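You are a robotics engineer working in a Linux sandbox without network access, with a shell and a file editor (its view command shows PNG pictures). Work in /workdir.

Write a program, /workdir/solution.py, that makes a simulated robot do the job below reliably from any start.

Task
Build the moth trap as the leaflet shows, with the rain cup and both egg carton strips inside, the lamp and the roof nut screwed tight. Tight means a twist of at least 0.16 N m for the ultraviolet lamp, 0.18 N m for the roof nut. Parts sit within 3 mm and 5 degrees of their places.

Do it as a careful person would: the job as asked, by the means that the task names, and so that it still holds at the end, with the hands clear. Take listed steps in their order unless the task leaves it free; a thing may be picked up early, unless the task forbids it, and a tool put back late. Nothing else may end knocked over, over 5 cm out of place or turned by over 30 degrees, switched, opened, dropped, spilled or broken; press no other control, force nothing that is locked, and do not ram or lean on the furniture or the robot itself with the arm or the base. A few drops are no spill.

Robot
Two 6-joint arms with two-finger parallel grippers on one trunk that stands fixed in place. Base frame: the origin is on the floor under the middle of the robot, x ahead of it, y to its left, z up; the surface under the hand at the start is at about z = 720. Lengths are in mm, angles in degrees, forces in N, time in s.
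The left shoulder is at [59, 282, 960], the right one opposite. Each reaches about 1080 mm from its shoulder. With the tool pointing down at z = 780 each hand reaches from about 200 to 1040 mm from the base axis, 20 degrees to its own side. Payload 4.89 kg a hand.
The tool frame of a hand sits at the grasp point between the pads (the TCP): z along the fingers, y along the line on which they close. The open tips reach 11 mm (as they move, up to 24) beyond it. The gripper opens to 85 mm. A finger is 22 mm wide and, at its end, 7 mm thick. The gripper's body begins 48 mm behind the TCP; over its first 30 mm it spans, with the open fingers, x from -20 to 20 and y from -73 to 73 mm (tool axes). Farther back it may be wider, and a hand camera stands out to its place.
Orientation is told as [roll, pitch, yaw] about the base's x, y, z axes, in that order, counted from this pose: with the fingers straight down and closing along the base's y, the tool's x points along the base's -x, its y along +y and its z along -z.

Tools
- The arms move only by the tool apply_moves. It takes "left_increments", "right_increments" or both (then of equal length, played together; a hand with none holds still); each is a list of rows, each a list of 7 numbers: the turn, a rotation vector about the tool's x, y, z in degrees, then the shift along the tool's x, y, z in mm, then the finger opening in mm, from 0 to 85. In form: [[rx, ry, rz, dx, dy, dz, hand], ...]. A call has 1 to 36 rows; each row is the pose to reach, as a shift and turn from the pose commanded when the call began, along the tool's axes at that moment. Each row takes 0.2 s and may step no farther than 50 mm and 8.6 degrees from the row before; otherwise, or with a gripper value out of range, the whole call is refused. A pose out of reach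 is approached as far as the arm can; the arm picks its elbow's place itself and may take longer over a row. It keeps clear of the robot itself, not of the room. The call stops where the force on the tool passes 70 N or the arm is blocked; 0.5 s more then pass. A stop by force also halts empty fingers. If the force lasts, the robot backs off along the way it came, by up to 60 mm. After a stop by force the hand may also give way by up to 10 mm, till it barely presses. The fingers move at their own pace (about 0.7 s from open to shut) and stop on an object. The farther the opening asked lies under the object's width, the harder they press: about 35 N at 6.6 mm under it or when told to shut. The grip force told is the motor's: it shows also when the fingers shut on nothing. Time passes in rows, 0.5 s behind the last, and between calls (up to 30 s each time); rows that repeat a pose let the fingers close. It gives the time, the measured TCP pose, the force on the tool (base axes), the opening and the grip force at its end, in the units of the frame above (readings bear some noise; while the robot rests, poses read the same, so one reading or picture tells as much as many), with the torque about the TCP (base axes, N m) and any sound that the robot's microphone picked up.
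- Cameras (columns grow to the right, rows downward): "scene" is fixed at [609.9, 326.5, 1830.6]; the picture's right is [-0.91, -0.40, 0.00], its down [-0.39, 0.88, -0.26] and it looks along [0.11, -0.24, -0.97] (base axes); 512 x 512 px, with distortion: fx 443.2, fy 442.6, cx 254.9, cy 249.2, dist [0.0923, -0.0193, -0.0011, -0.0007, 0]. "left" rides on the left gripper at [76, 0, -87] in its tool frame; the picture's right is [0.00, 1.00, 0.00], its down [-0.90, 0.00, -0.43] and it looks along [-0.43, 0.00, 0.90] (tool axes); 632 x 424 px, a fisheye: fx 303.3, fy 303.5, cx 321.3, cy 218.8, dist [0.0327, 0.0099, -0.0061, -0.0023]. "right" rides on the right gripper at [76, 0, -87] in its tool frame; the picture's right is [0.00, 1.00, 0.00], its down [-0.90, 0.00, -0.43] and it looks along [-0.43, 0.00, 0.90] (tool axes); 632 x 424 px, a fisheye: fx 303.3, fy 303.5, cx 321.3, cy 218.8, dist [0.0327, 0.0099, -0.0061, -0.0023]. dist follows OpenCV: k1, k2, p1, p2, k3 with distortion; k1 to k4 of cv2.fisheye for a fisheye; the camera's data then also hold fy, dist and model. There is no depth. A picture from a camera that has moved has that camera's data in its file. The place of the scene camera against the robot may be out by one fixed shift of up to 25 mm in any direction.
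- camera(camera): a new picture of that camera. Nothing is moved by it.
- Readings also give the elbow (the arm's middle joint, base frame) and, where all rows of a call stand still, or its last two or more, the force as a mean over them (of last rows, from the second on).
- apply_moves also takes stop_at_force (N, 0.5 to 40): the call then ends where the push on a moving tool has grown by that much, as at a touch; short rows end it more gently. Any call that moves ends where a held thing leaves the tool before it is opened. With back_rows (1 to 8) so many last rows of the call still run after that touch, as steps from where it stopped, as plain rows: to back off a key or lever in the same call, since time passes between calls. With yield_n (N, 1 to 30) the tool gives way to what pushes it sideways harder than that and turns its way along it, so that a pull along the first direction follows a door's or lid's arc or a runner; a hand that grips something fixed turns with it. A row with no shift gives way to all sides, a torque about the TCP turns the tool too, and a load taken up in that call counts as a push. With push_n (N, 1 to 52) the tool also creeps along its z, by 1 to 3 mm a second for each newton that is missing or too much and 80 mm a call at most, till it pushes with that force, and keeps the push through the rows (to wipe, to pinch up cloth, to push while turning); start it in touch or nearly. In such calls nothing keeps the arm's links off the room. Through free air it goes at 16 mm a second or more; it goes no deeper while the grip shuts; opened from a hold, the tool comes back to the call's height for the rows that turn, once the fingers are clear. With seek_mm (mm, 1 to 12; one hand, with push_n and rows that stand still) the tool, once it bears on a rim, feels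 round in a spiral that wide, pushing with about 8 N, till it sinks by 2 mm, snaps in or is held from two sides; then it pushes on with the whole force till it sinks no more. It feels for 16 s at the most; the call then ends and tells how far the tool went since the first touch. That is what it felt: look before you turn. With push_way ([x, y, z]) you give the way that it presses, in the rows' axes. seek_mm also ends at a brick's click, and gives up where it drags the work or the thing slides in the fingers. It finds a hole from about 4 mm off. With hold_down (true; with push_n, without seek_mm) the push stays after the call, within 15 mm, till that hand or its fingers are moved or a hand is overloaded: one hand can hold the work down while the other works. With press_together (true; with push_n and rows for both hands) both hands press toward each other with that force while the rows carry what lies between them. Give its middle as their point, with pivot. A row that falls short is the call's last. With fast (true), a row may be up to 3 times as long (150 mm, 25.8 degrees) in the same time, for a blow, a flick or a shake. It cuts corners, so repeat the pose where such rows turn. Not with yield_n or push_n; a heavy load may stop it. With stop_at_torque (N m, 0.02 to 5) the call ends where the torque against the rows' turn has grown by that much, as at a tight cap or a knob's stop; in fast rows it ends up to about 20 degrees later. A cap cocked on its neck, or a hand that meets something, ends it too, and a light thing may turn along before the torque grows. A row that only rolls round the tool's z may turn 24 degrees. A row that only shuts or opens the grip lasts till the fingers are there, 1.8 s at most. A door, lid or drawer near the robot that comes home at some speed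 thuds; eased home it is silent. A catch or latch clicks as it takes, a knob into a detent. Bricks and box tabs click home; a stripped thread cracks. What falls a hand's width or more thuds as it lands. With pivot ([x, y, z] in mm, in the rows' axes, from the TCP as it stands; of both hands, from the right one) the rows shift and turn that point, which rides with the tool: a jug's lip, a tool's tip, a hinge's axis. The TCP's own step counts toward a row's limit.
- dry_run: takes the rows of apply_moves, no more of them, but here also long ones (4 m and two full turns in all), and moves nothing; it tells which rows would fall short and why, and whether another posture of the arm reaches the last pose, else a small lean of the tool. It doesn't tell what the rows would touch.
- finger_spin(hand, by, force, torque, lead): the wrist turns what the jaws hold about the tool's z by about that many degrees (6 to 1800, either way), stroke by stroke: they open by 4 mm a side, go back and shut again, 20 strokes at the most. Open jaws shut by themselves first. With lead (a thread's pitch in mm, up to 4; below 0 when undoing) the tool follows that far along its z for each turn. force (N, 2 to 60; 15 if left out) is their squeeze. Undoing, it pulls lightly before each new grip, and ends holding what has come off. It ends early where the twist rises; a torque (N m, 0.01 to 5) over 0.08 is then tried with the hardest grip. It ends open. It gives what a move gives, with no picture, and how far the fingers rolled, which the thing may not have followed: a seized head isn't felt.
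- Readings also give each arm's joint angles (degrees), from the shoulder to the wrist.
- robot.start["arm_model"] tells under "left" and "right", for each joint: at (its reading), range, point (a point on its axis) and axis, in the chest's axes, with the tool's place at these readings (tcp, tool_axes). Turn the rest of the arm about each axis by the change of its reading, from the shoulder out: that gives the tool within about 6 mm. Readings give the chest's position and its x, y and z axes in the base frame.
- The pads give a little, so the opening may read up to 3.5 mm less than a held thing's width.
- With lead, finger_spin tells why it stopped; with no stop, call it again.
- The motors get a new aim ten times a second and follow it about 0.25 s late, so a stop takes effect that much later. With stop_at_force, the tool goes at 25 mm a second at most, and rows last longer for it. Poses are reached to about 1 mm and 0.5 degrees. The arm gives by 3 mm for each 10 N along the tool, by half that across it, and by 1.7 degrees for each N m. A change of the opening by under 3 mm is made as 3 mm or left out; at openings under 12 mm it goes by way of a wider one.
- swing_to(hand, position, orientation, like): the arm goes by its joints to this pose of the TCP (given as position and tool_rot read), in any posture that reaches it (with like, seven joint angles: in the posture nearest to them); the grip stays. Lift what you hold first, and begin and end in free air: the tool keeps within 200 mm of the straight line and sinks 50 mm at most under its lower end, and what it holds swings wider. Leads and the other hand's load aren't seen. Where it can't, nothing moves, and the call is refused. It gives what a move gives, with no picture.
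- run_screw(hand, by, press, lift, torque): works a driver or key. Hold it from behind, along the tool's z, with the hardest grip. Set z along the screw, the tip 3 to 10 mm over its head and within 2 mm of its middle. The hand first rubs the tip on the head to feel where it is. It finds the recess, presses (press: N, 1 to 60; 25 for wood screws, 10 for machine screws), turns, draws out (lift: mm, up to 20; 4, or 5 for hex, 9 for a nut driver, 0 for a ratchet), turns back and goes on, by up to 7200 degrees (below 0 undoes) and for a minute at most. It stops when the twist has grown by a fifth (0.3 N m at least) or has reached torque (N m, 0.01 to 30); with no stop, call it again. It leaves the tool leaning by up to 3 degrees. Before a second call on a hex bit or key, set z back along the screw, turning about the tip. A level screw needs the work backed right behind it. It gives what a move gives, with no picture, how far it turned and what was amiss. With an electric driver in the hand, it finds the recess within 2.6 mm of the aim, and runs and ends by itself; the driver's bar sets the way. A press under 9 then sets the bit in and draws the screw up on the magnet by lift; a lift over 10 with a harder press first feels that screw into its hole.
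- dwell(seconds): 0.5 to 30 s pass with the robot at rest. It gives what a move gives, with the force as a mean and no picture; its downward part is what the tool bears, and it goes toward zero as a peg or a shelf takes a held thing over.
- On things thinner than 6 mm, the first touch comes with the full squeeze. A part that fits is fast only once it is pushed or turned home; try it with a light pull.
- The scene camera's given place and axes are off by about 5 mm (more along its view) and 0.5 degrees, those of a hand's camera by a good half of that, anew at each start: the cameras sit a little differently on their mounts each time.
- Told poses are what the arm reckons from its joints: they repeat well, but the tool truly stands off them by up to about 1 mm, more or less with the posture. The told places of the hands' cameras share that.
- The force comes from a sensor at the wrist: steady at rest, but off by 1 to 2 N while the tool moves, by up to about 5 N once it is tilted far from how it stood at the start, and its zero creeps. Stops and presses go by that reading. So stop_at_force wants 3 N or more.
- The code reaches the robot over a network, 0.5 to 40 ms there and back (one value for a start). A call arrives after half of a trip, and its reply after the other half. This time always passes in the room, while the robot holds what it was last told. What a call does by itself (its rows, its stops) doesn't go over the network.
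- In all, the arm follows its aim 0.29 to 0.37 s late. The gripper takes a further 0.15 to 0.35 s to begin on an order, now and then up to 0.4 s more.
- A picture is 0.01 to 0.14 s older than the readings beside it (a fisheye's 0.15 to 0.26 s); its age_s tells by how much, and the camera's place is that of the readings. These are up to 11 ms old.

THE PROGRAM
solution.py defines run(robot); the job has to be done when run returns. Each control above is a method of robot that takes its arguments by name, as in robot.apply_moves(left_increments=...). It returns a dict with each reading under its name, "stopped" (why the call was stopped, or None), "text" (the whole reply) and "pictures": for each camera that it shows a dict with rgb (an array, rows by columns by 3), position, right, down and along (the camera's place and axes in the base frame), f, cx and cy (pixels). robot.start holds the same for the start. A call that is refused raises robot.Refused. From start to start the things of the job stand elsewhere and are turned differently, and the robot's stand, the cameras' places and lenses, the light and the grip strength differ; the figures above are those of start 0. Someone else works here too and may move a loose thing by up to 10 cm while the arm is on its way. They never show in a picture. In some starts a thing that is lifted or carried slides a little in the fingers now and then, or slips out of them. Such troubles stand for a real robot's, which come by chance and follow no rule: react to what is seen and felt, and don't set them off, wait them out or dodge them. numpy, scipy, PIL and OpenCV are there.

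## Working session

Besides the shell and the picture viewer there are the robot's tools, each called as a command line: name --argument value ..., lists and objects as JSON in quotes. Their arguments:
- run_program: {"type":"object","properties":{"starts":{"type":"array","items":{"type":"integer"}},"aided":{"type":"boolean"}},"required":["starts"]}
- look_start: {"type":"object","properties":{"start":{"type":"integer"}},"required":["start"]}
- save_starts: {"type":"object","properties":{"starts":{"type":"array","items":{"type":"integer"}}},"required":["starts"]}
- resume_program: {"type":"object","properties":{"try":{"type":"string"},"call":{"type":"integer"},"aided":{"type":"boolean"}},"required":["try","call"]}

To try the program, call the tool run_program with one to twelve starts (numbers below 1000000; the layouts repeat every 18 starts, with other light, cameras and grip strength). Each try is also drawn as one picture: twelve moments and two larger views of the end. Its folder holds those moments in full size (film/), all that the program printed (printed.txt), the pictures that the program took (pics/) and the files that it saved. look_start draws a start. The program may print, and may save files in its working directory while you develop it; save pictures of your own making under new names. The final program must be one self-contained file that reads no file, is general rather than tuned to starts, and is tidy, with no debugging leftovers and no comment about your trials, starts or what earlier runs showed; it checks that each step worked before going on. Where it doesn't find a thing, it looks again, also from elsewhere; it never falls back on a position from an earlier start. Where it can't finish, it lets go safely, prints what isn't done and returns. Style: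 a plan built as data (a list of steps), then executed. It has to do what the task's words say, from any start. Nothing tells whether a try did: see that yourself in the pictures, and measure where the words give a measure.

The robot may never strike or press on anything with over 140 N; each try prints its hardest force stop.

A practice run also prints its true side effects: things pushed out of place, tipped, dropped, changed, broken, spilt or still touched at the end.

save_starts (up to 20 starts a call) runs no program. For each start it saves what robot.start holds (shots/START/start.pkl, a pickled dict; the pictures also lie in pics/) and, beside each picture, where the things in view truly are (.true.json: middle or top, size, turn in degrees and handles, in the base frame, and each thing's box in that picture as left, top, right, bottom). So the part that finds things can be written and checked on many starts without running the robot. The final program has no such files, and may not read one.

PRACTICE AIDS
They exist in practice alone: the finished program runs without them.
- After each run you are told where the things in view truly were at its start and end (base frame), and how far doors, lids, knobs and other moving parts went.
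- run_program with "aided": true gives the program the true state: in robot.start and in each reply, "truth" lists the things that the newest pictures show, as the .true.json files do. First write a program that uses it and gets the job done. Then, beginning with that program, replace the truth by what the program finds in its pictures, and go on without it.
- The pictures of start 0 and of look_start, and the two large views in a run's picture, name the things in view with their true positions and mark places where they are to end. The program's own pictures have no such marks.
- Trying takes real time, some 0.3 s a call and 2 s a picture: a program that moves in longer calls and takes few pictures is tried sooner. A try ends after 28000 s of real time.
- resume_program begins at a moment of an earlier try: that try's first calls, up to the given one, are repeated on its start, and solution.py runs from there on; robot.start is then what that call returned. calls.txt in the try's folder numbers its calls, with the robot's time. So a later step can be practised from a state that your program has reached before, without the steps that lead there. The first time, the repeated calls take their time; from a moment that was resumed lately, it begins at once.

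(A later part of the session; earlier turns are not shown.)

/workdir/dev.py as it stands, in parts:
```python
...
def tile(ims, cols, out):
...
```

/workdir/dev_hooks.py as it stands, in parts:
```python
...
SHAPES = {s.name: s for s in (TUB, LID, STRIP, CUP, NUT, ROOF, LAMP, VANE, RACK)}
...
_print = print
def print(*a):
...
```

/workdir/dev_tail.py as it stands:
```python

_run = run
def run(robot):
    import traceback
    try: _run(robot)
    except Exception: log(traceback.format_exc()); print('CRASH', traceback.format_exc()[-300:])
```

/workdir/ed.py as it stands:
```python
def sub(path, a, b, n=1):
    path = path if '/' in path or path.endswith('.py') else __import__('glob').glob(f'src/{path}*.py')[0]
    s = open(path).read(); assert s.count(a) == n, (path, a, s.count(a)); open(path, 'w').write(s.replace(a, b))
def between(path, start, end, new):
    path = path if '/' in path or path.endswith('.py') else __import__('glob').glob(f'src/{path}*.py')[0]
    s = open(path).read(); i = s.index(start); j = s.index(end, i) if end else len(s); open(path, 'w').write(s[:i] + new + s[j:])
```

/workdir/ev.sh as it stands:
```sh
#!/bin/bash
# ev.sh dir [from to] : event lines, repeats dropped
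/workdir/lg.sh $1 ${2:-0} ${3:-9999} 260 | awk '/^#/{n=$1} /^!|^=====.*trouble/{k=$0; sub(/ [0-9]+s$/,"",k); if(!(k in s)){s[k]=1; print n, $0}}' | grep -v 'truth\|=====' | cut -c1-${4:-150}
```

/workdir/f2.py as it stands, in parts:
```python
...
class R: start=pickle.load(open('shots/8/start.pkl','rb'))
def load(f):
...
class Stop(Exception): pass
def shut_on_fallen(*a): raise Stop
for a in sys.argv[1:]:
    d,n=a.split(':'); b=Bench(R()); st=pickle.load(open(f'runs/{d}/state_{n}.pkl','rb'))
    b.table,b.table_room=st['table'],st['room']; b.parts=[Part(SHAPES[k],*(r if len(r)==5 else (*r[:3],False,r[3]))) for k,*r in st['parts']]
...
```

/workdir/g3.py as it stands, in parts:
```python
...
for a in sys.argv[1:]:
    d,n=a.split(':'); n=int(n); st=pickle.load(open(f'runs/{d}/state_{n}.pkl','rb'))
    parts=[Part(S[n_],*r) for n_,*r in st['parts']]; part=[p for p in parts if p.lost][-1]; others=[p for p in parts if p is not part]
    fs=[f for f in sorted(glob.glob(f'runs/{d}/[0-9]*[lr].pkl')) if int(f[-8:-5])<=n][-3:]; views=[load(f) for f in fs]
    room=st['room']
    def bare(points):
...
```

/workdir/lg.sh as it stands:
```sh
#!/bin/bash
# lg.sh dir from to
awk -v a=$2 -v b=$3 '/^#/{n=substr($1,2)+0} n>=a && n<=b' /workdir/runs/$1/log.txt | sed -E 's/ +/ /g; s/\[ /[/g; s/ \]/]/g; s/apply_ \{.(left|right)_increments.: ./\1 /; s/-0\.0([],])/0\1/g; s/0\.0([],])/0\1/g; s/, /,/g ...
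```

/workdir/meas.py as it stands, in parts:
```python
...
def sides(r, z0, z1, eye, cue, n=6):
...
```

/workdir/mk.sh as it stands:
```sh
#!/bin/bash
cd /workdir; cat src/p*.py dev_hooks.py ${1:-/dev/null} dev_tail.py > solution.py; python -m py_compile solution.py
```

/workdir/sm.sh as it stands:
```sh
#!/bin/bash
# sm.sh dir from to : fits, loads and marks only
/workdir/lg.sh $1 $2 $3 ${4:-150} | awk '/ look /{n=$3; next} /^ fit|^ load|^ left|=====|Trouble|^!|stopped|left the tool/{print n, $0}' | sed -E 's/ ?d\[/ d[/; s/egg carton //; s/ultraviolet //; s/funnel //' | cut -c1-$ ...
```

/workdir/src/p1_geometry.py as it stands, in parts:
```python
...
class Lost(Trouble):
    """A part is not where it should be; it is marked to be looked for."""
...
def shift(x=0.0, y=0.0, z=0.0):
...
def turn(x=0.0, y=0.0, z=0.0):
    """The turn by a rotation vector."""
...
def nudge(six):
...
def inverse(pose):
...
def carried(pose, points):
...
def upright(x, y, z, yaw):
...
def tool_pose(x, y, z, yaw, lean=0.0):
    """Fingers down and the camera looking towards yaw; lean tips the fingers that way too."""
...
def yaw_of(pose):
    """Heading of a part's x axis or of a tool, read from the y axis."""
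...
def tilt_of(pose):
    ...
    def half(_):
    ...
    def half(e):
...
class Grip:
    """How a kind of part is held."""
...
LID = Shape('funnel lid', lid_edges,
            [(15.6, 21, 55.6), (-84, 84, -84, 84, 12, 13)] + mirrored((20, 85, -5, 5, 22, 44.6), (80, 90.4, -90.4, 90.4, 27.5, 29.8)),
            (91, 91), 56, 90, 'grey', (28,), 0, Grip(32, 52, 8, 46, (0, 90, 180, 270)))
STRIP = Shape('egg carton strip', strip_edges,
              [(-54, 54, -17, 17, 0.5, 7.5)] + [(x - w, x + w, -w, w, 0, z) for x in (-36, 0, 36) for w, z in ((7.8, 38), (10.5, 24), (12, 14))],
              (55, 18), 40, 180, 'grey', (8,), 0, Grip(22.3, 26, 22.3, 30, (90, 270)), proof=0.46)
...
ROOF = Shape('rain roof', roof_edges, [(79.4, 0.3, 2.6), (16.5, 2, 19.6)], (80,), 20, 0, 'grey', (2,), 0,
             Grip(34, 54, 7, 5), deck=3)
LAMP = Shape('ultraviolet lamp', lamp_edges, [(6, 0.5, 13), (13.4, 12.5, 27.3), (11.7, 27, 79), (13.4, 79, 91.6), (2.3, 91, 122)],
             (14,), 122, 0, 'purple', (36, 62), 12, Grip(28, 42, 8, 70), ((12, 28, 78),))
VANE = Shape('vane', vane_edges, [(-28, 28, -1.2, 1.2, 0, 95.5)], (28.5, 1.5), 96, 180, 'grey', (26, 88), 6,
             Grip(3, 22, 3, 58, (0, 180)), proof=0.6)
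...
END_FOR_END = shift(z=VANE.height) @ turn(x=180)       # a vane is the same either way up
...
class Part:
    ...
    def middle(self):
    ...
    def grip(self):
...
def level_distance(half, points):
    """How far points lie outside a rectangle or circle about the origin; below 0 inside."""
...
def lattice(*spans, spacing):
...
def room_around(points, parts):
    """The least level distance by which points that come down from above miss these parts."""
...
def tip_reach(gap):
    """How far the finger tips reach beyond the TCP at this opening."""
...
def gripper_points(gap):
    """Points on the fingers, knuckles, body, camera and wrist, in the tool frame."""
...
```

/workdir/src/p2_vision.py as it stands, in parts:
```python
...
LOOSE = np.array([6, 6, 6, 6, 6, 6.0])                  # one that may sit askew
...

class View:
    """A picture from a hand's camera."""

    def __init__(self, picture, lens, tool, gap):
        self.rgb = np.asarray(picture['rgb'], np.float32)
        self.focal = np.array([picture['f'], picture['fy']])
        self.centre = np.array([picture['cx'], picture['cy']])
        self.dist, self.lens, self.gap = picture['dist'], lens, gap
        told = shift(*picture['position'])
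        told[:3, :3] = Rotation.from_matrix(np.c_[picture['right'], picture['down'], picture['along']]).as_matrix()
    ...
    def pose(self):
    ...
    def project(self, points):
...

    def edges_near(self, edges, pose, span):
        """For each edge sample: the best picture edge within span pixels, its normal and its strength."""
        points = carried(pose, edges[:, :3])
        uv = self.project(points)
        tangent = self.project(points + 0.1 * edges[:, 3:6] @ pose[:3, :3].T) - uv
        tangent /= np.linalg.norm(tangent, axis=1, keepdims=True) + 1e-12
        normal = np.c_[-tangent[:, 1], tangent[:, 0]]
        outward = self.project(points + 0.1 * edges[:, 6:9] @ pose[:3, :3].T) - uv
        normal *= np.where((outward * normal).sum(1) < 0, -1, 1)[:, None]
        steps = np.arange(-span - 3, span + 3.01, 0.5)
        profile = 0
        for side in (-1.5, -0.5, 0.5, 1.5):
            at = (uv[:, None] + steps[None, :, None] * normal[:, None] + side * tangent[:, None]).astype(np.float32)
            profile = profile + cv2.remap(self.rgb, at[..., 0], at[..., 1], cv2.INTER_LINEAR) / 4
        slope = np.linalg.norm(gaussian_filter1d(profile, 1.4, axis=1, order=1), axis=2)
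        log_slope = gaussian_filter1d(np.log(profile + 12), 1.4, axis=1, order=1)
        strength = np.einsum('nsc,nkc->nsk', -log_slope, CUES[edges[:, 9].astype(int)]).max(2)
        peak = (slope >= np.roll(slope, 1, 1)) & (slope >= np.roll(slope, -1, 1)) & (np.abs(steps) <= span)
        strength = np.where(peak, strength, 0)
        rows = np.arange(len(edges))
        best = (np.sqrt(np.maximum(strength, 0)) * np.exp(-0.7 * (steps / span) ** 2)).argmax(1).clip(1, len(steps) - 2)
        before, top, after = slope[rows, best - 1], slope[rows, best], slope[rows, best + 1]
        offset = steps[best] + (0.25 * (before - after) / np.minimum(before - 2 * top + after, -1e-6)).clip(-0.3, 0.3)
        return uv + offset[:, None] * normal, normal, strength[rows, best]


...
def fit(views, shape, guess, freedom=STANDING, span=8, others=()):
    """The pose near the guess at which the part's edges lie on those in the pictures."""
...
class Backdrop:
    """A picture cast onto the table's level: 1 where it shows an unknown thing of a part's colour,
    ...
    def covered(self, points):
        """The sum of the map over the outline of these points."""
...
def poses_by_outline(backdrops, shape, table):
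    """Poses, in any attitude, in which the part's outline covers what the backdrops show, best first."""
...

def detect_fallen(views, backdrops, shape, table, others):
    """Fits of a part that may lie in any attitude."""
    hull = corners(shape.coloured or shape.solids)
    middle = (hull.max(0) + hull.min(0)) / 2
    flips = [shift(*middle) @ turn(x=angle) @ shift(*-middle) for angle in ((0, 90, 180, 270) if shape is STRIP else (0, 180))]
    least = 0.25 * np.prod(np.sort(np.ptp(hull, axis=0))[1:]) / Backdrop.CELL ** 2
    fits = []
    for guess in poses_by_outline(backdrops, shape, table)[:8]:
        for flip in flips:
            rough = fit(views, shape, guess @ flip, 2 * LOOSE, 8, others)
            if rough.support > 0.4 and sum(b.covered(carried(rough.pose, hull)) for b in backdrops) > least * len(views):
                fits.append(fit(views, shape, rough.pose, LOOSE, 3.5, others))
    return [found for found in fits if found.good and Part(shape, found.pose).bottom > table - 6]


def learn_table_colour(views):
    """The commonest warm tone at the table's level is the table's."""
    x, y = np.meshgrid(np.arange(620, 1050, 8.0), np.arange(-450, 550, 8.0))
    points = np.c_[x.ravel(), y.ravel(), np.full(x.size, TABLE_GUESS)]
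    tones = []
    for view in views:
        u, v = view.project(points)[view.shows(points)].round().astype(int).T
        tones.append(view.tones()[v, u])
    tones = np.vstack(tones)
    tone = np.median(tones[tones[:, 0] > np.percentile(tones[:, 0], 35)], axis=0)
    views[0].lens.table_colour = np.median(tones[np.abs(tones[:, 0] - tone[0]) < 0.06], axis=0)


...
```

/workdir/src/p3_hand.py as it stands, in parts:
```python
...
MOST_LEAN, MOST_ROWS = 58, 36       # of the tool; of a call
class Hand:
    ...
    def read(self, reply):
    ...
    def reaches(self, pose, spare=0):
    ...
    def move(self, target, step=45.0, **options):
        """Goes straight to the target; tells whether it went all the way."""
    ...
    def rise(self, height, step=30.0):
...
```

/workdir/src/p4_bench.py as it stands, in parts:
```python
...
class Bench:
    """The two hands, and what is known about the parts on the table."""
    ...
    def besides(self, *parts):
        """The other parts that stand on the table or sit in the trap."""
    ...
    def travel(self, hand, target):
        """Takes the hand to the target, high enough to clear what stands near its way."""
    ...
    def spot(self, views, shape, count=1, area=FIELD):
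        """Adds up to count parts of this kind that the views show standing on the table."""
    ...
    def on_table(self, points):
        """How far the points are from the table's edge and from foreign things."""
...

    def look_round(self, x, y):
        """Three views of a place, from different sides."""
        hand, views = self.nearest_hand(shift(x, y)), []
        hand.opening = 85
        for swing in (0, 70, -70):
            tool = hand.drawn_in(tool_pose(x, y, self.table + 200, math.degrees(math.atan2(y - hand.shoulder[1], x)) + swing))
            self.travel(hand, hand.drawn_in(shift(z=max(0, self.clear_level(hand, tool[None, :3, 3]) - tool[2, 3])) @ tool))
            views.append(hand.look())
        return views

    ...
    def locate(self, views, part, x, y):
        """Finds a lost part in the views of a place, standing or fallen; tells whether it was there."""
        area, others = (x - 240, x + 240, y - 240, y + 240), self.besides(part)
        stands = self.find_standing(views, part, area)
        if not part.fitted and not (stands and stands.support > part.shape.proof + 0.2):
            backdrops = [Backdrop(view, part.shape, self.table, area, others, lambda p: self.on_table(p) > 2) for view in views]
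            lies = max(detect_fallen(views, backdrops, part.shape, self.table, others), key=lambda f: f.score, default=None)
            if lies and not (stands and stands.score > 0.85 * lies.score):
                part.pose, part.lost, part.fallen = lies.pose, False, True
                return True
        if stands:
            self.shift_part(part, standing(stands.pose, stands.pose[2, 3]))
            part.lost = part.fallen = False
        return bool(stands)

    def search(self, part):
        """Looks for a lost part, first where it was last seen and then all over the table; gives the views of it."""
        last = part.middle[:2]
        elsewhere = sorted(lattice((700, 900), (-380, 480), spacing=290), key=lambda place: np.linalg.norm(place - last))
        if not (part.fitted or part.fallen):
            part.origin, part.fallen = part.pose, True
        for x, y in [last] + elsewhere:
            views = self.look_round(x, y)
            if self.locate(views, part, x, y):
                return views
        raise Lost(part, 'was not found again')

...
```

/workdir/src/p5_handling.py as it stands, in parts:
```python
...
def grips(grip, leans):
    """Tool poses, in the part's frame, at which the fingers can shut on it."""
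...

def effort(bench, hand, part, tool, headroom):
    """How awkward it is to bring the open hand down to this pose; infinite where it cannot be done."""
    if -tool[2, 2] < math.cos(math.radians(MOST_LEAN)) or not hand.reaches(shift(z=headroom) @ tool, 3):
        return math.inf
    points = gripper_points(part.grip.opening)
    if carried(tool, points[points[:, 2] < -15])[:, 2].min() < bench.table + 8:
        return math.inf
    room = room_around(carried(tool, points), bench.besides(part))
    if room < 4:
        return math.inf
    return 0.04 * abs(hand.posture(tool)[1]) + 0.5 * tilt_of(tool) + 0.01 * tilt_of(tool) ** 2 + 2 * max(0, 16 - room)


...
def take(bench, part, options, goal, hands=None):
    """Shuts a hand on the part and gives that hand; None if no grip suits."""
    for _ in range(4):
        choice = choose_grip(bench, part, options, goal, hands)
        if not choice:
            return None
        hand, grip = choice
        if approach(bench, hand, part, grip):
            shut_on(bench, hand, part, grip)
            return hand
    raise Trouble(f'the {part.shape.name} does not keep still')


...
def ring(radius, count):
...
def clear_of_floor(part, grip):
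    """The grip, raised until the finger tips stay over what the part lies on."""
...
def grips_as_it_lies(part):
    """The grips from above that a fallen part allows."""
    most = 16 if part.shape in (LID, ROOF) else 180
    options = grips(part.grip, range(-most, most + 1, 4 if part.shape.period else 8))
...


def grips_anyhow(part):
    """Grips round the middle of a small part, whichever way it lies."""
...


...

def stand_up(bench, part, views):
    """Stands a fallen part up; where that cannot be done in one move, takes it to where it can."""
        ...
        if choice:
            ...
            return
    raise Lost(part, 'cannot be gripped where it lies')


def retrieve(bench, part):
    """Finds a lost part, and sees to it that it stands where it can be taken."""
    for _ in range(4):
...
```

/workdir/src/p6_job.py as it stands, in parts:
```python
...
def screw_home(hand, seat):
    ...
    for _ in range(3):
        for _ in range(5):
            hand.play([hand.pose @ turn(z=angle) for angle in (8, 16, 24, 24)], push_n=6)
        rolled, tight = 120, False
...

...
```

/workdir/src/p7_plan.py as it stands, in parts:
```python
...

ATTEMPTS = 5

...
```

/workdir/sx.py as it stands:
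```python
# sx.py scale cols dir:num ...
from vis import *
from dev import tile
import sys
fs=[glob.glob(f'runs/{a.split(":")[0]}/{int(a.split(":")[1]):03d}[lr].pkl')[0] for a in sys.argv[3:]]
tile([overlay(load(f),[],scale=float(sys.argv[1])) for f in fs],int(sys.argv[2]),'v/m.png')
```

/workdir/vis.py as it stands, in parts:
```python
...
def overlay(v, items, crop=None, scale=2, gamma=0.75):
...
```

```bash
cd /workdir && ./ev.sh 029_start41 440 | head -5; ./sm.sh 029_start43 176 190 | head; ls runs/029_start39/2[78]*.pkl runs/029_start40/3[12]*.pkl runs/029_start41/4[5-9]*.pkl | tr '\n' ' ' | sed 's/runs.029_start//g'
```

```text
#452 ! DROP vane [745. 222. 958.]
#453 ! stand vane 1 in its slot: the vane slipped out of the fingers
#460 ! locate vane False fallen [754.9 200.5 1006.1] tilt 0 1s
#511 ! stand vane 1 in its slot: the vane was not found again
#683 ! Not done: stand vane 1 in its slot; stand vane 2 in its slot; stand vane 3 in its slot; stand vane 4 in its slot; put the roof on; screw the ro
177l  fit confir2 strip s0.85/201 at [735.9 130.3 724.6] yaw -0.9 d[0.1 -0.4 0.7 -0.1 -0.3 0.]
177l ===== strip state 177
182r  fit follow1 strip s0.00/0 at [743.8 -266.9 719.6] yaw 109.2 d[0. 0. 0. 0. 0. 0.]
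182r ! lay strip 2 in its fence: the egg carton strip is not where it was
182r ===== trouble state 182
189r ===== locate state 189
189r  fit find_s3 strip s0.00/0 at [743.8 -266.9 719.6] yaw 109.2 d[0. 0. 0. 0. 0. 0.]
189r ! locate strip True [936.6 -345. 739.7] tilt 0 8s
189r ! truth [('strip',[935.0,-345.0,740],-88.0,0),('strip',[736.0,131.0,744.0],179.0,0)]
39/272l.pkl 39/278l.pkl 39/281l.pkl 39/283l.pkl 39/286l.pkl 39/288l.pkl 40/313l.pkl 40/318l.pkl 40/320l.pkl 40/322l.pkl 40/324l.pkl 40/326l.pkl 40/328l.pkl 41/450l.pkl 41/456l.pkl 41/458l.pkl 41/460l.pkl 41/463l.pkl 41/465l.pkl 41/467l.pkl 41/470l.pkl 41/472l.pkl 41/474l.pkl 41/476l.pkl 41/478l.pkl 41/480l.pkl 41/483r.pkl 41/485r.pkl 41/487r.pkl 41/489l.pkl 41/491l.pkl 41/493l.pkl 41/495r.pkl 41/497r.pkl 41/499r.pkl 
```

```bash
cd /workdir && python sx.py 0.75 3 029_start39:{278,281,283} 029_start40:{318,320,322} 029_start41:{456,458,460}; ./sm.sh 029_start43 84 100 | head -12
```

```text
089r  fit confir2 cup s0.86/129 at [731.3 80.5 725.] yaw 0.1 d[-0.3 0.1 1. -0.1 0.9 0.]
089r ===== rain cup state 89
092r  fit follow1 strip s0.00/0 at [694.7 -82.4 719.6] yaw 109.4 d[0. 0. 0. 0. 0. 0.]
092r ! lay strip 1 in its fence: the egg carton strip is not where it was
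092r ===== trouble state 92
099r ===== locate state 99
099r  fit find_s3 strip s0.01/3 at [693.9 -80.2 719.7] yaw 109.4 d[2.4 -0. 0. 0. 0. -0.]
099r ! locate strip True [731.5 -233.3 739.6] tilt 0 8s
099r ! truth [('strip',[935.0,-345.0,740],-88.0,0),('strip',[743.0,-267.0,740],109.0,0)]
```

View /workdir/v/m.png

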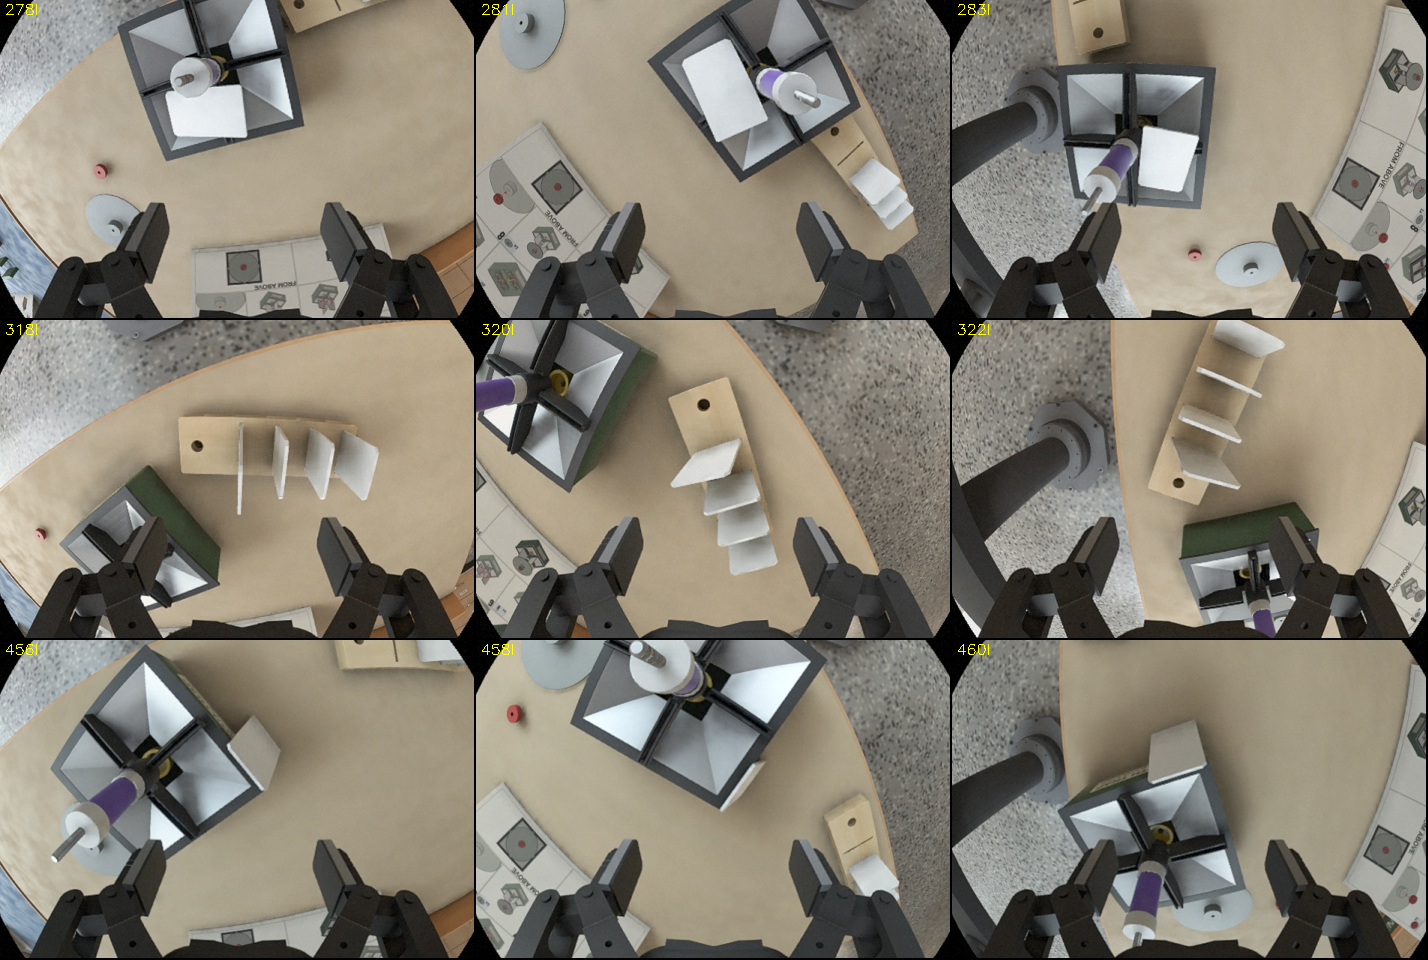

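```bash
cd /workdir && ./sm.sh 029_start43 0 84 | grep -i "strip\|==" | cut -c1-110; python - <<'E'
import pickle,glob,re
f=sorted(glob.glob('/workdir/runs/029_start43/state_*.pkl'),key=lambda f:int(re.findall(r'state_(\d+)',f)[0]))[0]
print(f,[(p[0][-5:],p[1][:2,3].round()) for p in pickle.load(open(f,'rb'))['parts']][:8])
E
```

```text
026r  fit follow1 strip s0.54/75 at [683.9 -48.7 720.2] yaw 109.7 d[-0.9 -1. 0.5 -0. 0. 0.6]
029r  fit refine1 strip s0.49/57 at [684.2 -47.7 719.9] yaw 109.7 d[0.9 -0.6 0.3 0. -0. 0.]
029r  fit refine2 strip s0.51/130 at [684. -48.3 720.8] yaw 109.4 d[0.4 -0.2 1.1 -0. -0. -0.3]
033r  fit shut_o1 strip s0.55/52 at [684.1 -48.6 721.4] yaw 109.4 d[0. 0. 0.6 -0. 0. -0.]
042r  fit follow1 strip s0.60/89 at [732. -232.8 719.3] yaw 109.0 d[-2. -1.4 -0.3 -0. -0. -0.3]
/workdir/runs/029_start43/state_89.pkl [('tub', array([732.,  80.])), ('l lid', array([942., 412.])), (' roof', array([ 846., -130.])), ('n cup', array([732.,  80.])), (' lamp', array([745., 278.])), ('strip', array([695., -82.])), ('strip', array([ 744., -267.])), ('vane', array([740., 330.]))]
```

```bash
cd /workdir && cat > e4.py <<'E'
from ed import *
between('p2', "    kept = []\n", "class Backdrop", '''    kept = [other for other in others if other.shape is shape]
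    known = len(kept)
    for found in sorted(fits, key=lambda f: -f.score):
        if all(level_distance(shape.half, (inverse(k.pose) @ found.pose)[:3, 3]) > 10 for k in kept):
            kept.append(found)
    return kept[known:known + count]


''')
E
python e4.py; for d in runs/0{1,2}*; do [ -f $d/log.txt ] || continue; n=$(grep -c "^=====" $d/log.txt); s=$(grep -i "left the tool\|leaves the tool\|slipped out" $d/log.txt | grep -v "^#" | sed -E 's/^! //; s/:.*//' | tr '\n' ';'); dr=$(grep -c "DROP" $d/log.txt); sl=$(grep -c '! slid' $d/log.txt); t=$(grep "^#" $d/log.txt | grep -o " t[0-9]* " | tail -1); [ -n "$s" -o $sl -gt 0 ] && echo "${d#runs/} $t drops$dr slid$sl $s"; done | cut -c1-200; ls -d runs/0{1,2}* | wc -l
```

```text
011_start7  t292  drops0 slid0 <run_path>.Trouble;
017_start8  t120  drops0 slid0 <run_path>.Trouble;
021_start8  t534  drops0 slid1 
024_start0  t956  drops0 slid1 lay the first egg carton strip in its fence;
024_start2  t844  drops0 slid1 
024_start4  t647  drops0 slid1 
024_start6  t230  drops0 slid0 lay the second egg carton strip in its fence;
025_start28  t907  drops0 slid2 
025_start29  t864  drops0 slid3 
026_start33  t625  drops0 slid2 stand vane 4 in its slot;
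026_start37  t906  drops0 slid2 
027_start17  t313  drops6 slid0 trouble the egg carton strip slipped out of the fingers;
028_start11  t475  drops5 slid1 
029_start38  t934  drops1 slid0 lay egg carton strip 1 in its fence;
029_start39  t746  drops3 slid0 set the rain cup on its peg;press the funnel lid on;stand vane 1 in its slot;
029_start40  t845  drops4 slid0 set the rain cup on its peg;press the funnel lid on;screw the lamp in tight;stand vane 1 in its slot;
029_start41  t1420  drops3 slid1 set the rain cup on its peg;set the rain cup on its peg;screw the lamp in tight;stand vane 1 in its slot;
029_start42  t945  drops1 slid0 lay egg carton strip 2 in its fence;
029_start43  t582  drops1 slid0 lay egg carton strip 1 in its fence;press the funnel lid on;
48
```

```bash
cd /workdir && for d in runs/011_start7 runs/017_start8 runs/024_start0 runs/024_start6 runs/026_start33 runs/027_start17 runs/029_start41 runs/029_start43; do echo "== $d"; grep -B3 -m1 -i "left the tool\|no longer\|has left" $d/log.txt | grep "^#" | sed -E 's/ +/ /g; s/\{.(left|right)_increments.: .//; s/ rot.*gap/ gap/' | cut -c1-190 | tail -3; done; ls runs | sed 's/_.*//' | uniq -c | tr '\n' ' '
```

```text
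== runs/011_start7
#154 t288 apply_ 12r [-0.3, 0.2, 0.0, 0.3, 0.8, 31.8, 46.0]', 'stop_at_force': 6} -> p[746.3 278.3 832.7] gap46.4 gf0.0 
#155 t290 apply_ 2r [0.0, 0.0, 0.0, 0.0, 0.0, 0.0, 22.0]'} -> p[746.3 278.3 832.7] gap27.6 gf16.1 
#156 t292 apply_ 7r [0.0, 0.0, 0.0, 0.1, 0.1, -30.0, 22.0]', 'stop_at_force': 40} -> p[746.1 278.1 862.7] gap21.2 gf0.0 stopped in row 7 (left hand): the held thing left the tool; the comman
== runs/017_start8
#58 t118 apply_ 7r [0.0, 0.0, 0.0, 0.1, -0.2, -30.0, 24.0]', 'stop_at_force': 40} -> p[858.3 448.5 819.6] gap32.0 gf20.7 
#59 t119 apply_ 3r [0.0, 0.0, 0.0, 0.3, -0.3, -62.0, 24.0]'} -> p[858. 448.4 881.9] gap32.0 gf21.1 
#60 t120 apply_ 5r [-0.0, 0.1, 9.0, -3.9, -145.0, 2.1, 24.0]'} -> p[858.3 303.9 880.4] gap23.7 gf0.1 stopped in row 5 (left hand): the held thing left the tool; the commanded pose is now the
== runs/024_start0
== runs/024_start6
== runs/026_start33
#283 look 283l
#284 t561 apply_ 7r [0.0, 0.0, 0.0, -0.2, -0.1, -30.0, 0.0]', 'stop_at_force': 40} -> p[674.1 552.7 838.3] gap2.9 gf37.9 
#285 t562 apply_ 10r [0.0, 0.0, 0.0, -1.4, -0.7, -202.2, 0.0]'} -> p[674.6 552.1 926.7] gap0.0 gf31.6 stopped in row 5 (left hand): the held thing left the tool; the commanded pose is now th
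== runs/027_start17
#82 t146 apply_ 2r [0.0, 0.0, 0.0, 0.0, 0.0, 0.0, 0.0]'} -> p[ 727.3 -424.9 775.1] gap21.6 gf32.0 
#83 look 083r
#84 t147 apply_ 7r [0.0, 0.0, 0.0, 0.0, 0.0, -30.0, 0.0]', 'stop_at_force': 40} -> p[ 727.4 -425.1 794.5] gap0.0 gf23.6 stopped in row 5 (right hand): the held thing left the tool; the comma
== runs/029_start41
== runs/029_start43
#113 look 113r
#114 t221 apply_ 3r [0.1, 0.1, 0.1, 26.1, -2.4, -0.4, 0.0]'} -> p[732. 130.1 868.6] gap21.6 gf31.8 
#115 t222 apply_ 5r [0.1, 0.1, 0.0, -0.2, 0.2, 73.3, 0.0]'} -> p[731.9 130.1 795.5] gap0.0 gf23.6 stopped in row 5 (right hand): the held thing left the tool; the commanded pose is now the m
      1 002       1 003       1 004       1 005       9 006      10 007       1 008       1 009       2 010       2 011       1 012       1 013       1 014       1 015       1 016       1 017       1 018       1 019       1 020       1 021       2 022       1 023       6 024       3 025       8 026       4 027       4 028       6 029 
```

```bash
cd /workdir && python -c "import cv2;print(cv2.__version__, hasattr(cv2,'approxPolyN'))"; cat > e5.py <<'E'
from ed import *
sub('p2', """    def edges_near(self""", '''    def even_patches(self):
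        """The corners, as x / z and y / z in the camera's frame, of four-cornered patches of even shade."""
        log = np.log(cv2.GaussianBlur(self.rgb, (0, 0), 1.4) + 12)
        slope = np.linalg.norm(np.dstack(np.gradient(log, axis=(0, 1))), axis=2)
        matrix = np.r_[np.c_[np.diag(self.focal), self.centre], [[0, 0, 1]]]
        for limit in (0.012, 0.02, 0.035, 0.06):
            even = cv2.morphologyEx(np.uint8(slope < limit), cv2.MORPH_OPEN, np.ones((5, 5), np.uint8))
            for contour in cv2.findContours(even, cv2.RETR_LIST, cv2.CHAIN_APPROX_NONE)[0]:
                if 300 < -cv2.contourArea(contour, True) < 40000:
                    outline = cv2.fisheye.undistortPoints(np.float32(contour), matrix, np.array(self.dist))
                    quad = four_corners(cv2.convexHull(outline)[:, 0])
                    area = cv2.contourArea(outline)
                    if len(quad) == 4 and 0.8 < area / cv2.contourArea(quad) < 1.25:
                        area += 2.5 * cv2.arcLength(quad, True) / self.focal[0]     # the edges are blurred into it
                        yield quad.mean(0) + (quad - quad.mean(0)) * math.sqrt(area / cv2.contourArea(quad))

    def edges_near(self''')
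sub('p2', """class View:
""", '''def four_corners(hull):
    """Those four points of a convex polygon that keep most of its area."""
    while len(hull) > 4:
        before, after = np.roll(hull, 1, axis=0) - hull, np.roll(hull, -1, axis=0) - hull
        hull = np.delete(hull, np.abs(before[:, 0] * after[:, 1] - before[:, 1] * after[:, 0]).argmin(), axis=0)
    return hull


class View:
''')
sub('p2', """def detect_fallen(""", '''def poses_by_face(views):
    """Poses in which a vane's face would show as one of the even patches in the views."""
    face = np.array([[-1, 0, 0], [1, 0, 0], [1, 0, 1], [-1, 0, 1]]) * [VANE.half[0], 0, VANE.height]
    for view in views:
        for quad in view.even_patches():
            for first in (0, 1):
                _, turns, shifts, misses = cv2.solvePnPGeneric(face, np.roll(quad, first, axis=0), np.eye(3), None, flags=cv2.SOLVEPNP_IPPE)
                yield from [view.pose @ nudge(np.r_[place[:, 0], np.degrees(spin[:, 0])])
                            for spin, place, miss in zip(turns, shifts, misses) if miss * view.focal[0] < 5]


def detect_fallen(''')
E
python e5.py; cat > g5.py <<'E'
from vis import *
from dev import tile
import sys
S={s.name:s for s in list(globals().values()) if isinstance(s,Shape)}
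ims=[]
for a in sys.argv[1:]:
    d,n=a.split(':'); d=d.replace('_','_start'); n=int(n); st=pickle.load(open(f'runs/{d}/state_{n}.pkl','rb'))
    parts=[Part(S[n_],*r[:3]) for n_,*r in st['parts']]; part=[p for p in parts if p.lost][-1]; others=[p for p in parts if p is not part]
    fs=[f for f in sorted(glob.glob(f'runs/{d}/[0-9]*[lr].pkl')) if int(f[-8:-5])<=n][-3:]; views=[load(f) for f in fs]
    t=time.time(); G=[g for g in poses_by_face(views) if -25<Part(VANE,g).bottom-st['table']<130]; t1=time.time()
    F=[]
    for g in G:
        r=fit(views,VANE,g,2*LOOSE,12,others)
        if r.support>.4: r=fit(views,VANE,r.pose,LOOSE,5,others)
        p=Part(VANE,r.pose)
        if min(np.linalg.norm(p.middle-o.middle) for o in others if o.shape is VANE)>15: F.append(r)
    F.sort(key=lambda f:-f.score); out=[]
    for f in F:
        if all(np.linalg.norm(Part(VANE,f.pose).middle-Part(VANE,o.pose).middle)>4 for o in out): out.append(f)
    print(a,len(G),f'{t1-t:.1f}+{time.time()-t1:.1f}s',[(Part(VANE,f.pose).middle.round().tolist(),round(tilt_of(f.pose)),round(f.support,2),f.expected) for f in out[:3]], sum(f.score>.95*F[0].score for f in F))
    if out:
        c=Part(VANE,out[0].pose).middle
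        for v in views:
            u=v.project(c[None])[0].clip(90,[542,334]); ims.append(overlay(v,[(VANE,out[0].pose)],(u[0]-90,u[1]-90,u[0]+90,u[1]+90),1.25))
tile(ims,6,'v/m.png')
E
python g5.py 029_39:283 029_40:322 029_41:460 028_11:167 028_11:217 028_15:156 028_10:262 029_39:324 029_40:334
```

```text
4.12.0 True
029_39:283 305 0.4+29.9s [([785.0, 26.0, 812.0], 69, 1.0, 193), ([783.0, 24.0, 820.0], 80, 0.62, 224), ([1073.0, -115.0, 768.0], 20, 0.66, 184)] 10
029_40:322 155 0.3+10.4s [([634.0, 199.0, 784.0], 11, 0.89, 186), ([825.0, 187.0, 860.0], 59, 0.95, 78), ([614.0, 157.0, 721.0], 58, 0.84, 107)] 5
029_41:460 194 0.4+14.1s [([734.0, 228.0, 766.0], 21, 0.95, 234), ([1050.0, 161.0, 753.0], 53, 0.85, 127), ([1044.0, 232.0, 760.0], 67, 0.96, 78)] 4
028_11:167 258 0.4+20.7s [([734.0, 206.0, 721.0], 90, 1.0, 234), ([1073.0, 179.0, 725.0], 67, 0.85, 212), ([665.0, 318.0, 725.0], 67, 1.0, 59)] 8
028_11:217 238 0.4+19.5s [([803.0, 267.0, 720.0], 89, 1.0, 234), ([1073.0, 111.0, 789.0], 63, 0.86, 100), ([799.0, 51.0, 765.0], 90, 0.75, 140)] 11
028_15:156 132 0.4+11.3s [([712.0, 332.0, 739.0], 69, 0.98, 225), ([679.0, 469.0, 795.0], 13, 0.83, 147), ([684.0, 398.0, 713.0], 49, 1.0, 58)] 4
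028_10:262 139 0.3+12.2s [([805.0, -10.0, 774.0], 17, 0.68, 178), ([1004.0, 105.0, 770.0], 22, 0.73, 131), ([975.0, 419.0, 754.0], 48, 1.0, 48)] 3
029_39:324 116 0.2+7.1s [([1048.0, 101.0, 806.0], 73, 0.9, 50), ([1012.0, 244.0, 860.0], 77, 0.93, 43), ([1139.0, 61.0, 756.0], 22, 0.82, 62)] 7
029_40:334 180 0.3+12.7s [([1013.0, -7.0, 769.0], 18, 0.79, 128), ([1001.0, 3.0, 801.0], 66, 0.65, 111), ([855.0, -85.0, 760.0], 45, 0.73, 74)] 2
```

```bash
cd /workdir && cat > e6.py <<'E'
from ed import *
sub('p2', """def learn_table_colour(""", '''def detect_vanes(views, table, others, bare):
    """Fits of a vane that may lie in any attitude."""
    def possible(pose, leeway):
        vane = Part(VANE, pose)
        return (-leeway < vane.bottom - table < 110 and bare(vane.middle)
                and all(np.linalg.norm(vane.middle - other.middle) > 28 for other in others if other.shape is VANE))
    rough = [fit(views, VANE, guess, 2 * LOOSE, 12, others) for guess in poses_by_face(views) if possible(guess, 25)]
    fits = [fit(views, VANE, found.pose, LOOSE, 5, others) for found in rough if found.support > 0.45]
    return [found for found in fits if found.support > 0.78 and found.count > 120 and possible(found.pose, 4)]


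def learn_table_colour(''')
between('p2', "def poses_by_face", "def detect_fallen", "")
sub('p2', "def detect_vanes(", '''def poses_by_face(views):
    """Poses in which a vane's face would show as one of the even patches in the views."""
    face = np.array([[-1, 0, 0], [1, 0, 0], [1, 0, 1], [-1, 0, 1]]) * [VANE.half[0], 0, VANE.height]
    for view in views:
        for quad in [np.roll(quad, first, axis=0) for quad in view.even_patches() for first in (0, 1)]:
            _, spins, places, misses = cv2.solvePnPGeneric(face, quad, np.eye(3), None, flags=cv2.SOLVEPNP_IPPE)
            for spin, place, miss in zip(spins, places, misses):
                if miss * view.focal[0] < 5:
                    yield view.pose @ nudge(np.r_[place[:, 0], np.degrees(spin[:, 0])])


def detect_vanes(''')
sub('p2', '''def detect_fallen(views, backdrops, shape, table, others):
    """Fits of a part that may lie in any attitude."""
''', '''def detect_fallen(views, shape, table, area, others, bare):
    """Fits of a part that may lie in any attitude; bare tells which points are over the table."""
    if shape is VANE:
        return detect_vanes(views, table, others, bare)
    backdrops = [Backdrop(view, shape, table, area, others, bare) for view in views]
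''')
sub('p2', """    return [found for found in fits if found.good and Part(shape, found.pose).bottom > table - 6]
""", """    return [f for f in fits if f.good and Part(shape, f.pose).bottom > table - 6 and bare(Part(shape, f.pose).middle)]
""")
between('p4', "            backdrops = [Backdrop", "        if stands:", '''            fits = detect_fallen(views, part.shape, self.table, area, others, lambda points: self.on_table(points) > 2)
            lies = max(fits, key=lambda f: f.score, default=None)
            if lies and not (stands and stands.score > 0.85 * lies.score):
                part.pose, part.lost, part.fallen = lies.pose, False, True
                if part.shape is VANE and tilt_of(part.pose) < 3 and abs(part.bottom - self.table - VANE.stands) < 3:
                    part.pose, part.fallen = upright(*part.middle[:2], self.table + VANE.stands, yaw_of(part.pose)), False
                return True
''')
between('p5', "    most = 16 if", "def grips_anyhow", '''    if part.shape in (LID, ROOF):       # by the round hub
        options = grips(replace(part.grip, yaws=Grip.yaws), range(-32, 33, 8))
    else:
        options = grips(part.grip, range(-180, 180, 4 if part.shape.period else 8))
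    aslant = [grip for grip in options if abs(grip[2, 2]) < 0.8]
    options += [shift(z=along) @ grip for grip in aslant for along in {VANE: (12, -22), LAMP: (-30, -62)}.get(part.shape, ())]
    if part.shape is VANE:
        options += [END_FOR_END @ grip for grip in options]
    tools = [(part.pose @ grip, grip) for grip in options]
    return [grip for tool, grip in tools if -tool[2, 2] > math.cos(math.radians(MOST_LEAN)) and abs(tool[2, 1]) < 0.53]


''')
sub('p7', "ATTEMPTS = 5", "ATTEMPTS = 7")
E
python e6.py; ./mk.sh; python f2.py 029_start39:283 029_start40:322 029_start41:460 029_start43:244 028_start15:156 2>&1 | grep -v " fit " | cut -c1-130
```

```text
029_start39:283
! locate vane True fallen [784.5  26.4 812.2] tilt 111 18s
! choose 292 4 1s None
! choose 292 80 1s None
! choose 292 72 1s None
! choose 0 72 0s None
  -> the vane cannot be gripped where it lies
029_start40:322
! locate vane True fallen [633.7 198.9 783.5] tilt 11 9s
! choose 196 4 1s ('right', 'lean', 11, 0, 'to', array([625., 203., 726.]), 0)
  -> 
029_start41:460
! locate vane True fallen [734.1 228.1 766.1] tilt 21 13s
! choose 196 4 1s None
! choose 196 80 3s ('left', 'lean', 31, 38, 'to', array([763., 342., 721.]), 90)
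  -> 
029_start43:244
! locate funnel lid True fallen [829.9 234.9 810.8] tilt 134 16s
! choose 0 60 0s None
! choose 0 40 0s None
! choose 0 36 0s None
! choose 0 36 0s None
  -> the funnel lid cannot be gripped where it lies
028_start15:156
! locate vane True fallen [712.5 332.4 739.4] tilt 111 9s
! choose 292 4 1s None
! choose 292 80 1s None
! choose 292 72 1s None
! choose 0 72 0s None
  -> the vane cannot be gripped where it lies
```

```bash
cd /workdir && cat > g6.py <<'E'
exec(open('f2.py').read().split('for a in sys.argv')[0])
for a in sys.argv[1:]:
    d,n=a.split(':'); b=Bench(R()); st=pickle.load(open(f'runs/{d}/state_{n}.pkl','rb'))
    b.table,b.table_room=st['table'],st['room']; b.parts=[Part(SHAPES[k],*r) for k,*r in st['parts']]
    part=[p for p in b.parts if p.lost][-1]
    views=[load(f) for f in [f for f in sorted(glob.glob(f'runs/{d}/[0-9]*[lr].pkl')) if int(f[-8:-5])<=int(n)][-3:]]
    if part.shape is LID:
        x,y=part.middle[:2]
        for f in sorted(detect_fallen(views,LID,b.table,(x-240,x+240,y-240,y+240),b.besides(part),lambda p:b.on_table(p)>2),key=lambda f:-f.score)[:8]: _print(Part(LID,f.pose).middle.round(),round(math.degrees(math.acos(f.pose[2,2]))),round(f.support,2),f.count)
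        from vis import overlay; from dev import tile
        tile([overlay(v,[],scale=.75) for v in views],3,'v/m.png'); continue
    b.locate(views,part,*part.middle[:2]); out=[]
    for g in grips_as_it_lies(part):
        t=part.pose@clear_of_floor(part,g); P=carried(t,gripper_points(part.grip.opening))
        rs=[(room_around(P,[o]),o.shape.name[-4:]) for o in b.besides(part)]
        out.append((round(min(rs)[0],1),min(rs)[1],round(tilt_of(t)),[h.reaches(shift(z=110)@t,3) for h in b.hands],g[:3,3].round().tolist()))
    for o in sorted(out,reverse=True)[:8]: _print(o)
E
python g6.py 029_start39:283 029_start43:244 | grep -v " fit "
```

```text
! locate vane True fallen [784.5  26.4 812.2] tilt 111 17s
(np.float64(-2.1), ' lid', 55, [np.False_, True], [0.0, 7.0, 90.0])
(np.float64(-2.1), ' lid', 55, [np.False_, True], [0.0, 7.0, 90.0])
(np.float64(-2.2), ' lid', 51, [np.False_, True], [0.0, 7.0, 89.0])
(np.float64(-2.2), ' lid', 51, [np.False_, True], [0.0, 7.0, 89.0])
(np.float64(-2.3), ' lid', 47, [np.False_, True], [0.0, 7.0, 88.0])
(np.float64(-2.3), ' lid', 47, [np.False_, True], [0.0, 7.0, 88.0])
(np.float64(-2.3), ' lid', 11, [True, True], [0.0, 8.0, 81.0])
(np.float64(-2.5), 'lamp', 17, [True, np.False_], [-0.0, 7.0, 5.0])
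[830. 235. 811.] 134 0.82 49
[830. 235. 811.] 134 0.82 49
[830. 235. 811.] 134 0.82 49
[830. 235. 811.] 134 0.82 49
```

View /workdir/v/m.png

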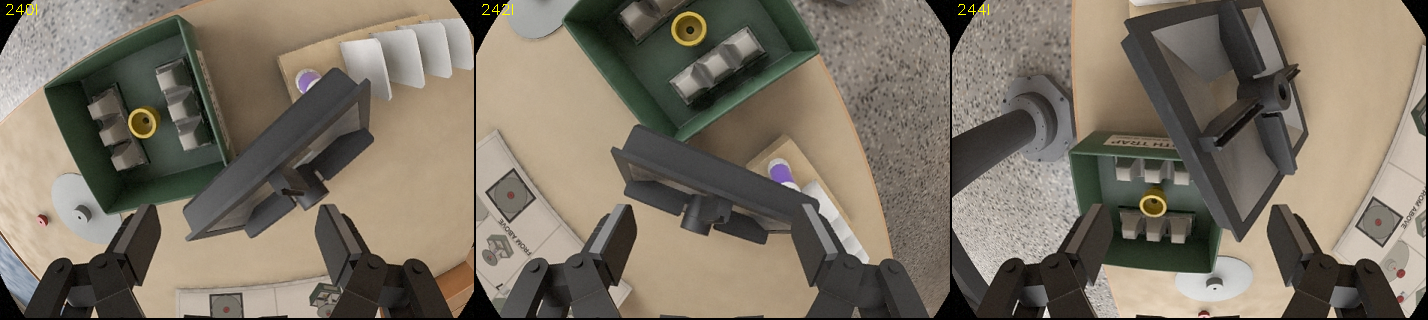

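```bash
cd /workdir && grep -v "^#" runs/029_start43/log.txt | grep -A3 "state 244" | cut -c1-120;  python g3.py 029_start43:244; python - <<'E'
import pickle,numpy as np
st=pickle.load(open('/workdir/runs/029_start43/state_244.pkl','rb')); r=st['room']
print(r[int((835-450)/2.5),int((238+700)/2.5)], [ (p[0],p[1][:3,3].round()) for p in st['parts'] if p[3]])
E
```

```text
===== locate state 244
     fit find_s3 lid s0.02/7 at [942.6 411.1 719.5] yaw 73.5 d[-1.1  0.2 -0.  -0.  -0.   0.5]
! locate funnel lid True fallen [835.  237.7 799.4] tilt 46 14s
! truth [('lid', [835.0, 238.0, 799.0], 119.0, 46)]
--
===== trouble state 244
===== locate state 250
     fit find_s3 lid s0.02/13 at [943.9 413.2 719.5] yaw 72.6 d[ 1.3 -0.4  0.   0.   0.  -0.5]
! locate funnel lid True fallen [834.4 237.8 799.6] tilt 46 16s
029_start43:244 15690.5472
  [830. 232. 792.] 44 47363 -> [825. 230. 792.] 49 0.36 43354
  [830. 233. 795.] 46 47323 -> [832. 235. 797.] 43 0.32 45978
  [829. 232. 793.] 44 47102 -> [826. 230. 788.] 53 0.45 39188
  [833. 235. 792.] 44 47098 -> [833. 238. 802.] 44 0.48 42495
  [827. 234. 798.] 46 47021 -> [832. 235. 793.] 44 0.37 46821
  [829. 234. 794.] 46 46964 -> [825. 228. 795.] 51 0.34 40989
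  [832. 231. 791.] 43 46963 -> [835. 230. 787.] 40 0.38 44185
  [829. 230. 793.] 44 46909 -> [825. 235. 792.] 41 0.37 44764
217.5 [('funnel lid', array([817., 228., 780.]))][ WARN:0@0.707] global loadsave.cpp:1063 imwrite_ Unsupported depth image for selected encoder is fallbacked to CV_8U.
```

```bash
cd /workdir && cat > e7.py <<'E'
from ed import *
between('p2', "    flips = [shift(*middle)", "    least = ", '''    turns = {STRIP: [turn(x=angle) for angle in range(0, 360, 90)],
             LID: [turn(x=flip) @ turn(z=spin) for flip in (0, 180) for spin in range(0, 90, 15)]}.get(shape, [turn(), turn(x=180)])
''')
between('p2', "    for guess in poses_by_outline(backdrops", "def poses_by_face", '''    for guess in [pose @ shift(*middle) @ t @ shift(*-middle) for pose in poses_by_outline(backdrops, shape, table)[:8] for t in turns]:
        if guess[2, 2] > 0 or shape is not LID:
            rough = fit(views, shape, guess, 2 * LOOSE, 8, others)
            if rough.support > 0.3 and sum(b.covered(carried(rough.pose, hull)) for b in backdrops) > least * len(views):
                fits.append(fit(views, shape, rough.pose, LOOSE, 5, others))
    return [f for f in fits if f.good and f.count > 60 and Part(shape, f.pose).bottom > table - 6 and bare(Part(shape, f.pose).middle)]


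''')
sub('p4', '''    def look_round(self, x, y):
        """Three views of a place, from different sides."""''', '''    def look_round(self, x, y, height):
        """Three views of a place, from different sides."""''')
sub('p4', "tool_pose(x, y, self.table + 200, math", "tool_pose(x, y, self.table + height, math")
sub('p4', "views = self.look_round(x, y)", "views = self.look_round(x, y, 185 + part.shape.half[0])")
sub('p5', '''def effort(bench, hand, part, tool, headroom):
    """How awkward it is to bring the open hand down to this pose; infinite where it cannot be done."""''', '''def effort(bench, hand, part, tool, headroom, shut=False):
    """How awkward it is to bring the hand down to this pose; infinite where it cannot be done."""''')
sub('p5', "    points = gripper_points(part.grip.opening)\n", "    points = gripper_points(0 if shut else part.grip.opening)\n")
sub('p5', "def stand_up(", '''def choose_drag(bench, part):
    """The way out into the open for a part that is hemmed in, and a hand and a pose to draw it along there."""
    def room(way):
        spots = np.linspace(way / 6, way, 6) + [*part.middle[:2], bench.table]
        return sum(min(room_around(spot[None], bench.besides(part)), bench.on_table(spot) - 40, 70) for spot in spots)

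    touches = [tool_pose(*part.middle, yaw, lean) @ shift(z=-tip_reach(0)) for yaw, lean in lattice((0, 345), (-45, 45), spacing=15)]
    for way in sorted(np.pad(ring(90, 16), ((0, 0), (0, 1))), key=room, reverse=True)[:5]:
        choices = [(max(effort(bench, hand, part, shift(*share * way) @ tool, 60, True) for share in (0, 0.5, 1)), hand, tool)
                   for hand in bench.hands for tool in touches]
        least, hand, tool = min(choices, key=lambda choice: choice[0])
        if least < math.inf:
            return way, hand, tool
    raise Lost(part, 'cannot be gripped where it lies')


def drag_out(bench, part):
    """Presses the shut fingers lightly on a part that cannot be gripped, and draws it out into the open."""
    way, hand, tool = choose_drag(bench, part)
    hand.opening = 0
    bench.travel(hand, shift(z=20 + part.middle[2] - part.bottom) @ tool)
    for share in (0, 1 / 3, 2 / 3):
        hand.move(shift(*share * way) @ shift(z=-12) @ tool, 1.5, stop_at_force=4)
        if not hand.move(shift(*way / 3) @ hand.pose, 4, stop_at_force=12):
            break
        hand.rise(2)
    hand.rise(30, 8)
    part.pose = shift(*way) @ part.pose


def stand_up(''')
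sub('p5', """            return
    raise Lost(part, 'cannot be gripped where it lies')


def retrieve""", """            return
    drag_out(bench, part)


def retrieve""")
sub('p5', """    for _ in range(4):
        views = bench.search(part)""", """    for _ in range(5):
        views = bench.search(part)""")
sub('f2.py', "def shut_on_fallen(*a): raise Stop", "def shut_on_fallen(*a): raise Stop\ndef drag_out(b,p):\n    w,h,t=choose_drag(b,p); _print('  drag',w.round(),h.side,round(tilt_of(t)),round(yaw_of(t))); raise Stop")
E
python e7.py; ./mk.sh; python f2.py 029_start39:283 029_start43:244 028_start15:156 028_start11:136 029_start40:201 2>&1 | grep -v " fit " | cut -c1-130
```

```text
029_start39:283
! locate vane True fallen [784.5  26.4 812.2] tilt 111 18s
! choose 292 4 1s None
! choose 292 80 1s None
! choose 292 72 1s None
! choose 0 72 0s None
  drag [90.  0.  0.] right 30 90
  -> 
029_start43:244
! locate funnel lid True fallen [835.  237.7 799.5] tilt 46 22s
! choose 86 60 1s ('left', 'lean', 23, 24, 'to', array([940., 486., 720.]), 0)
  -> 
028_start15:156
! locate vane True fallen [712.5 332.4 739.4] tilt 111 9s
! choose 292 4 1s None
! choose 292 80 1s None
! choose 292 72 1s None
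! choose 0 72 0s None
  drag [-34. -83.   0.] left 30 -15
  -> 
028_start11:136
! locate ultraviolet lamp True fallen [918.3 153.1 736.5] tilt 90 5s
! choose 398 120 1s None
! choose 398 40 1s None
! choose 398 36 1s None
! choose 0 36 0s None
  drag [-64. -64.   0.] left 15 45
  -> 
029_start40:201
! locate funnel lid True fallen [745.1 228.  793.9] tilt 38 23s
! choose 102 120 5s ('left', 'lean', 22, 16, 'to', array([865., 276., 720.]), 0)
  -> 
```

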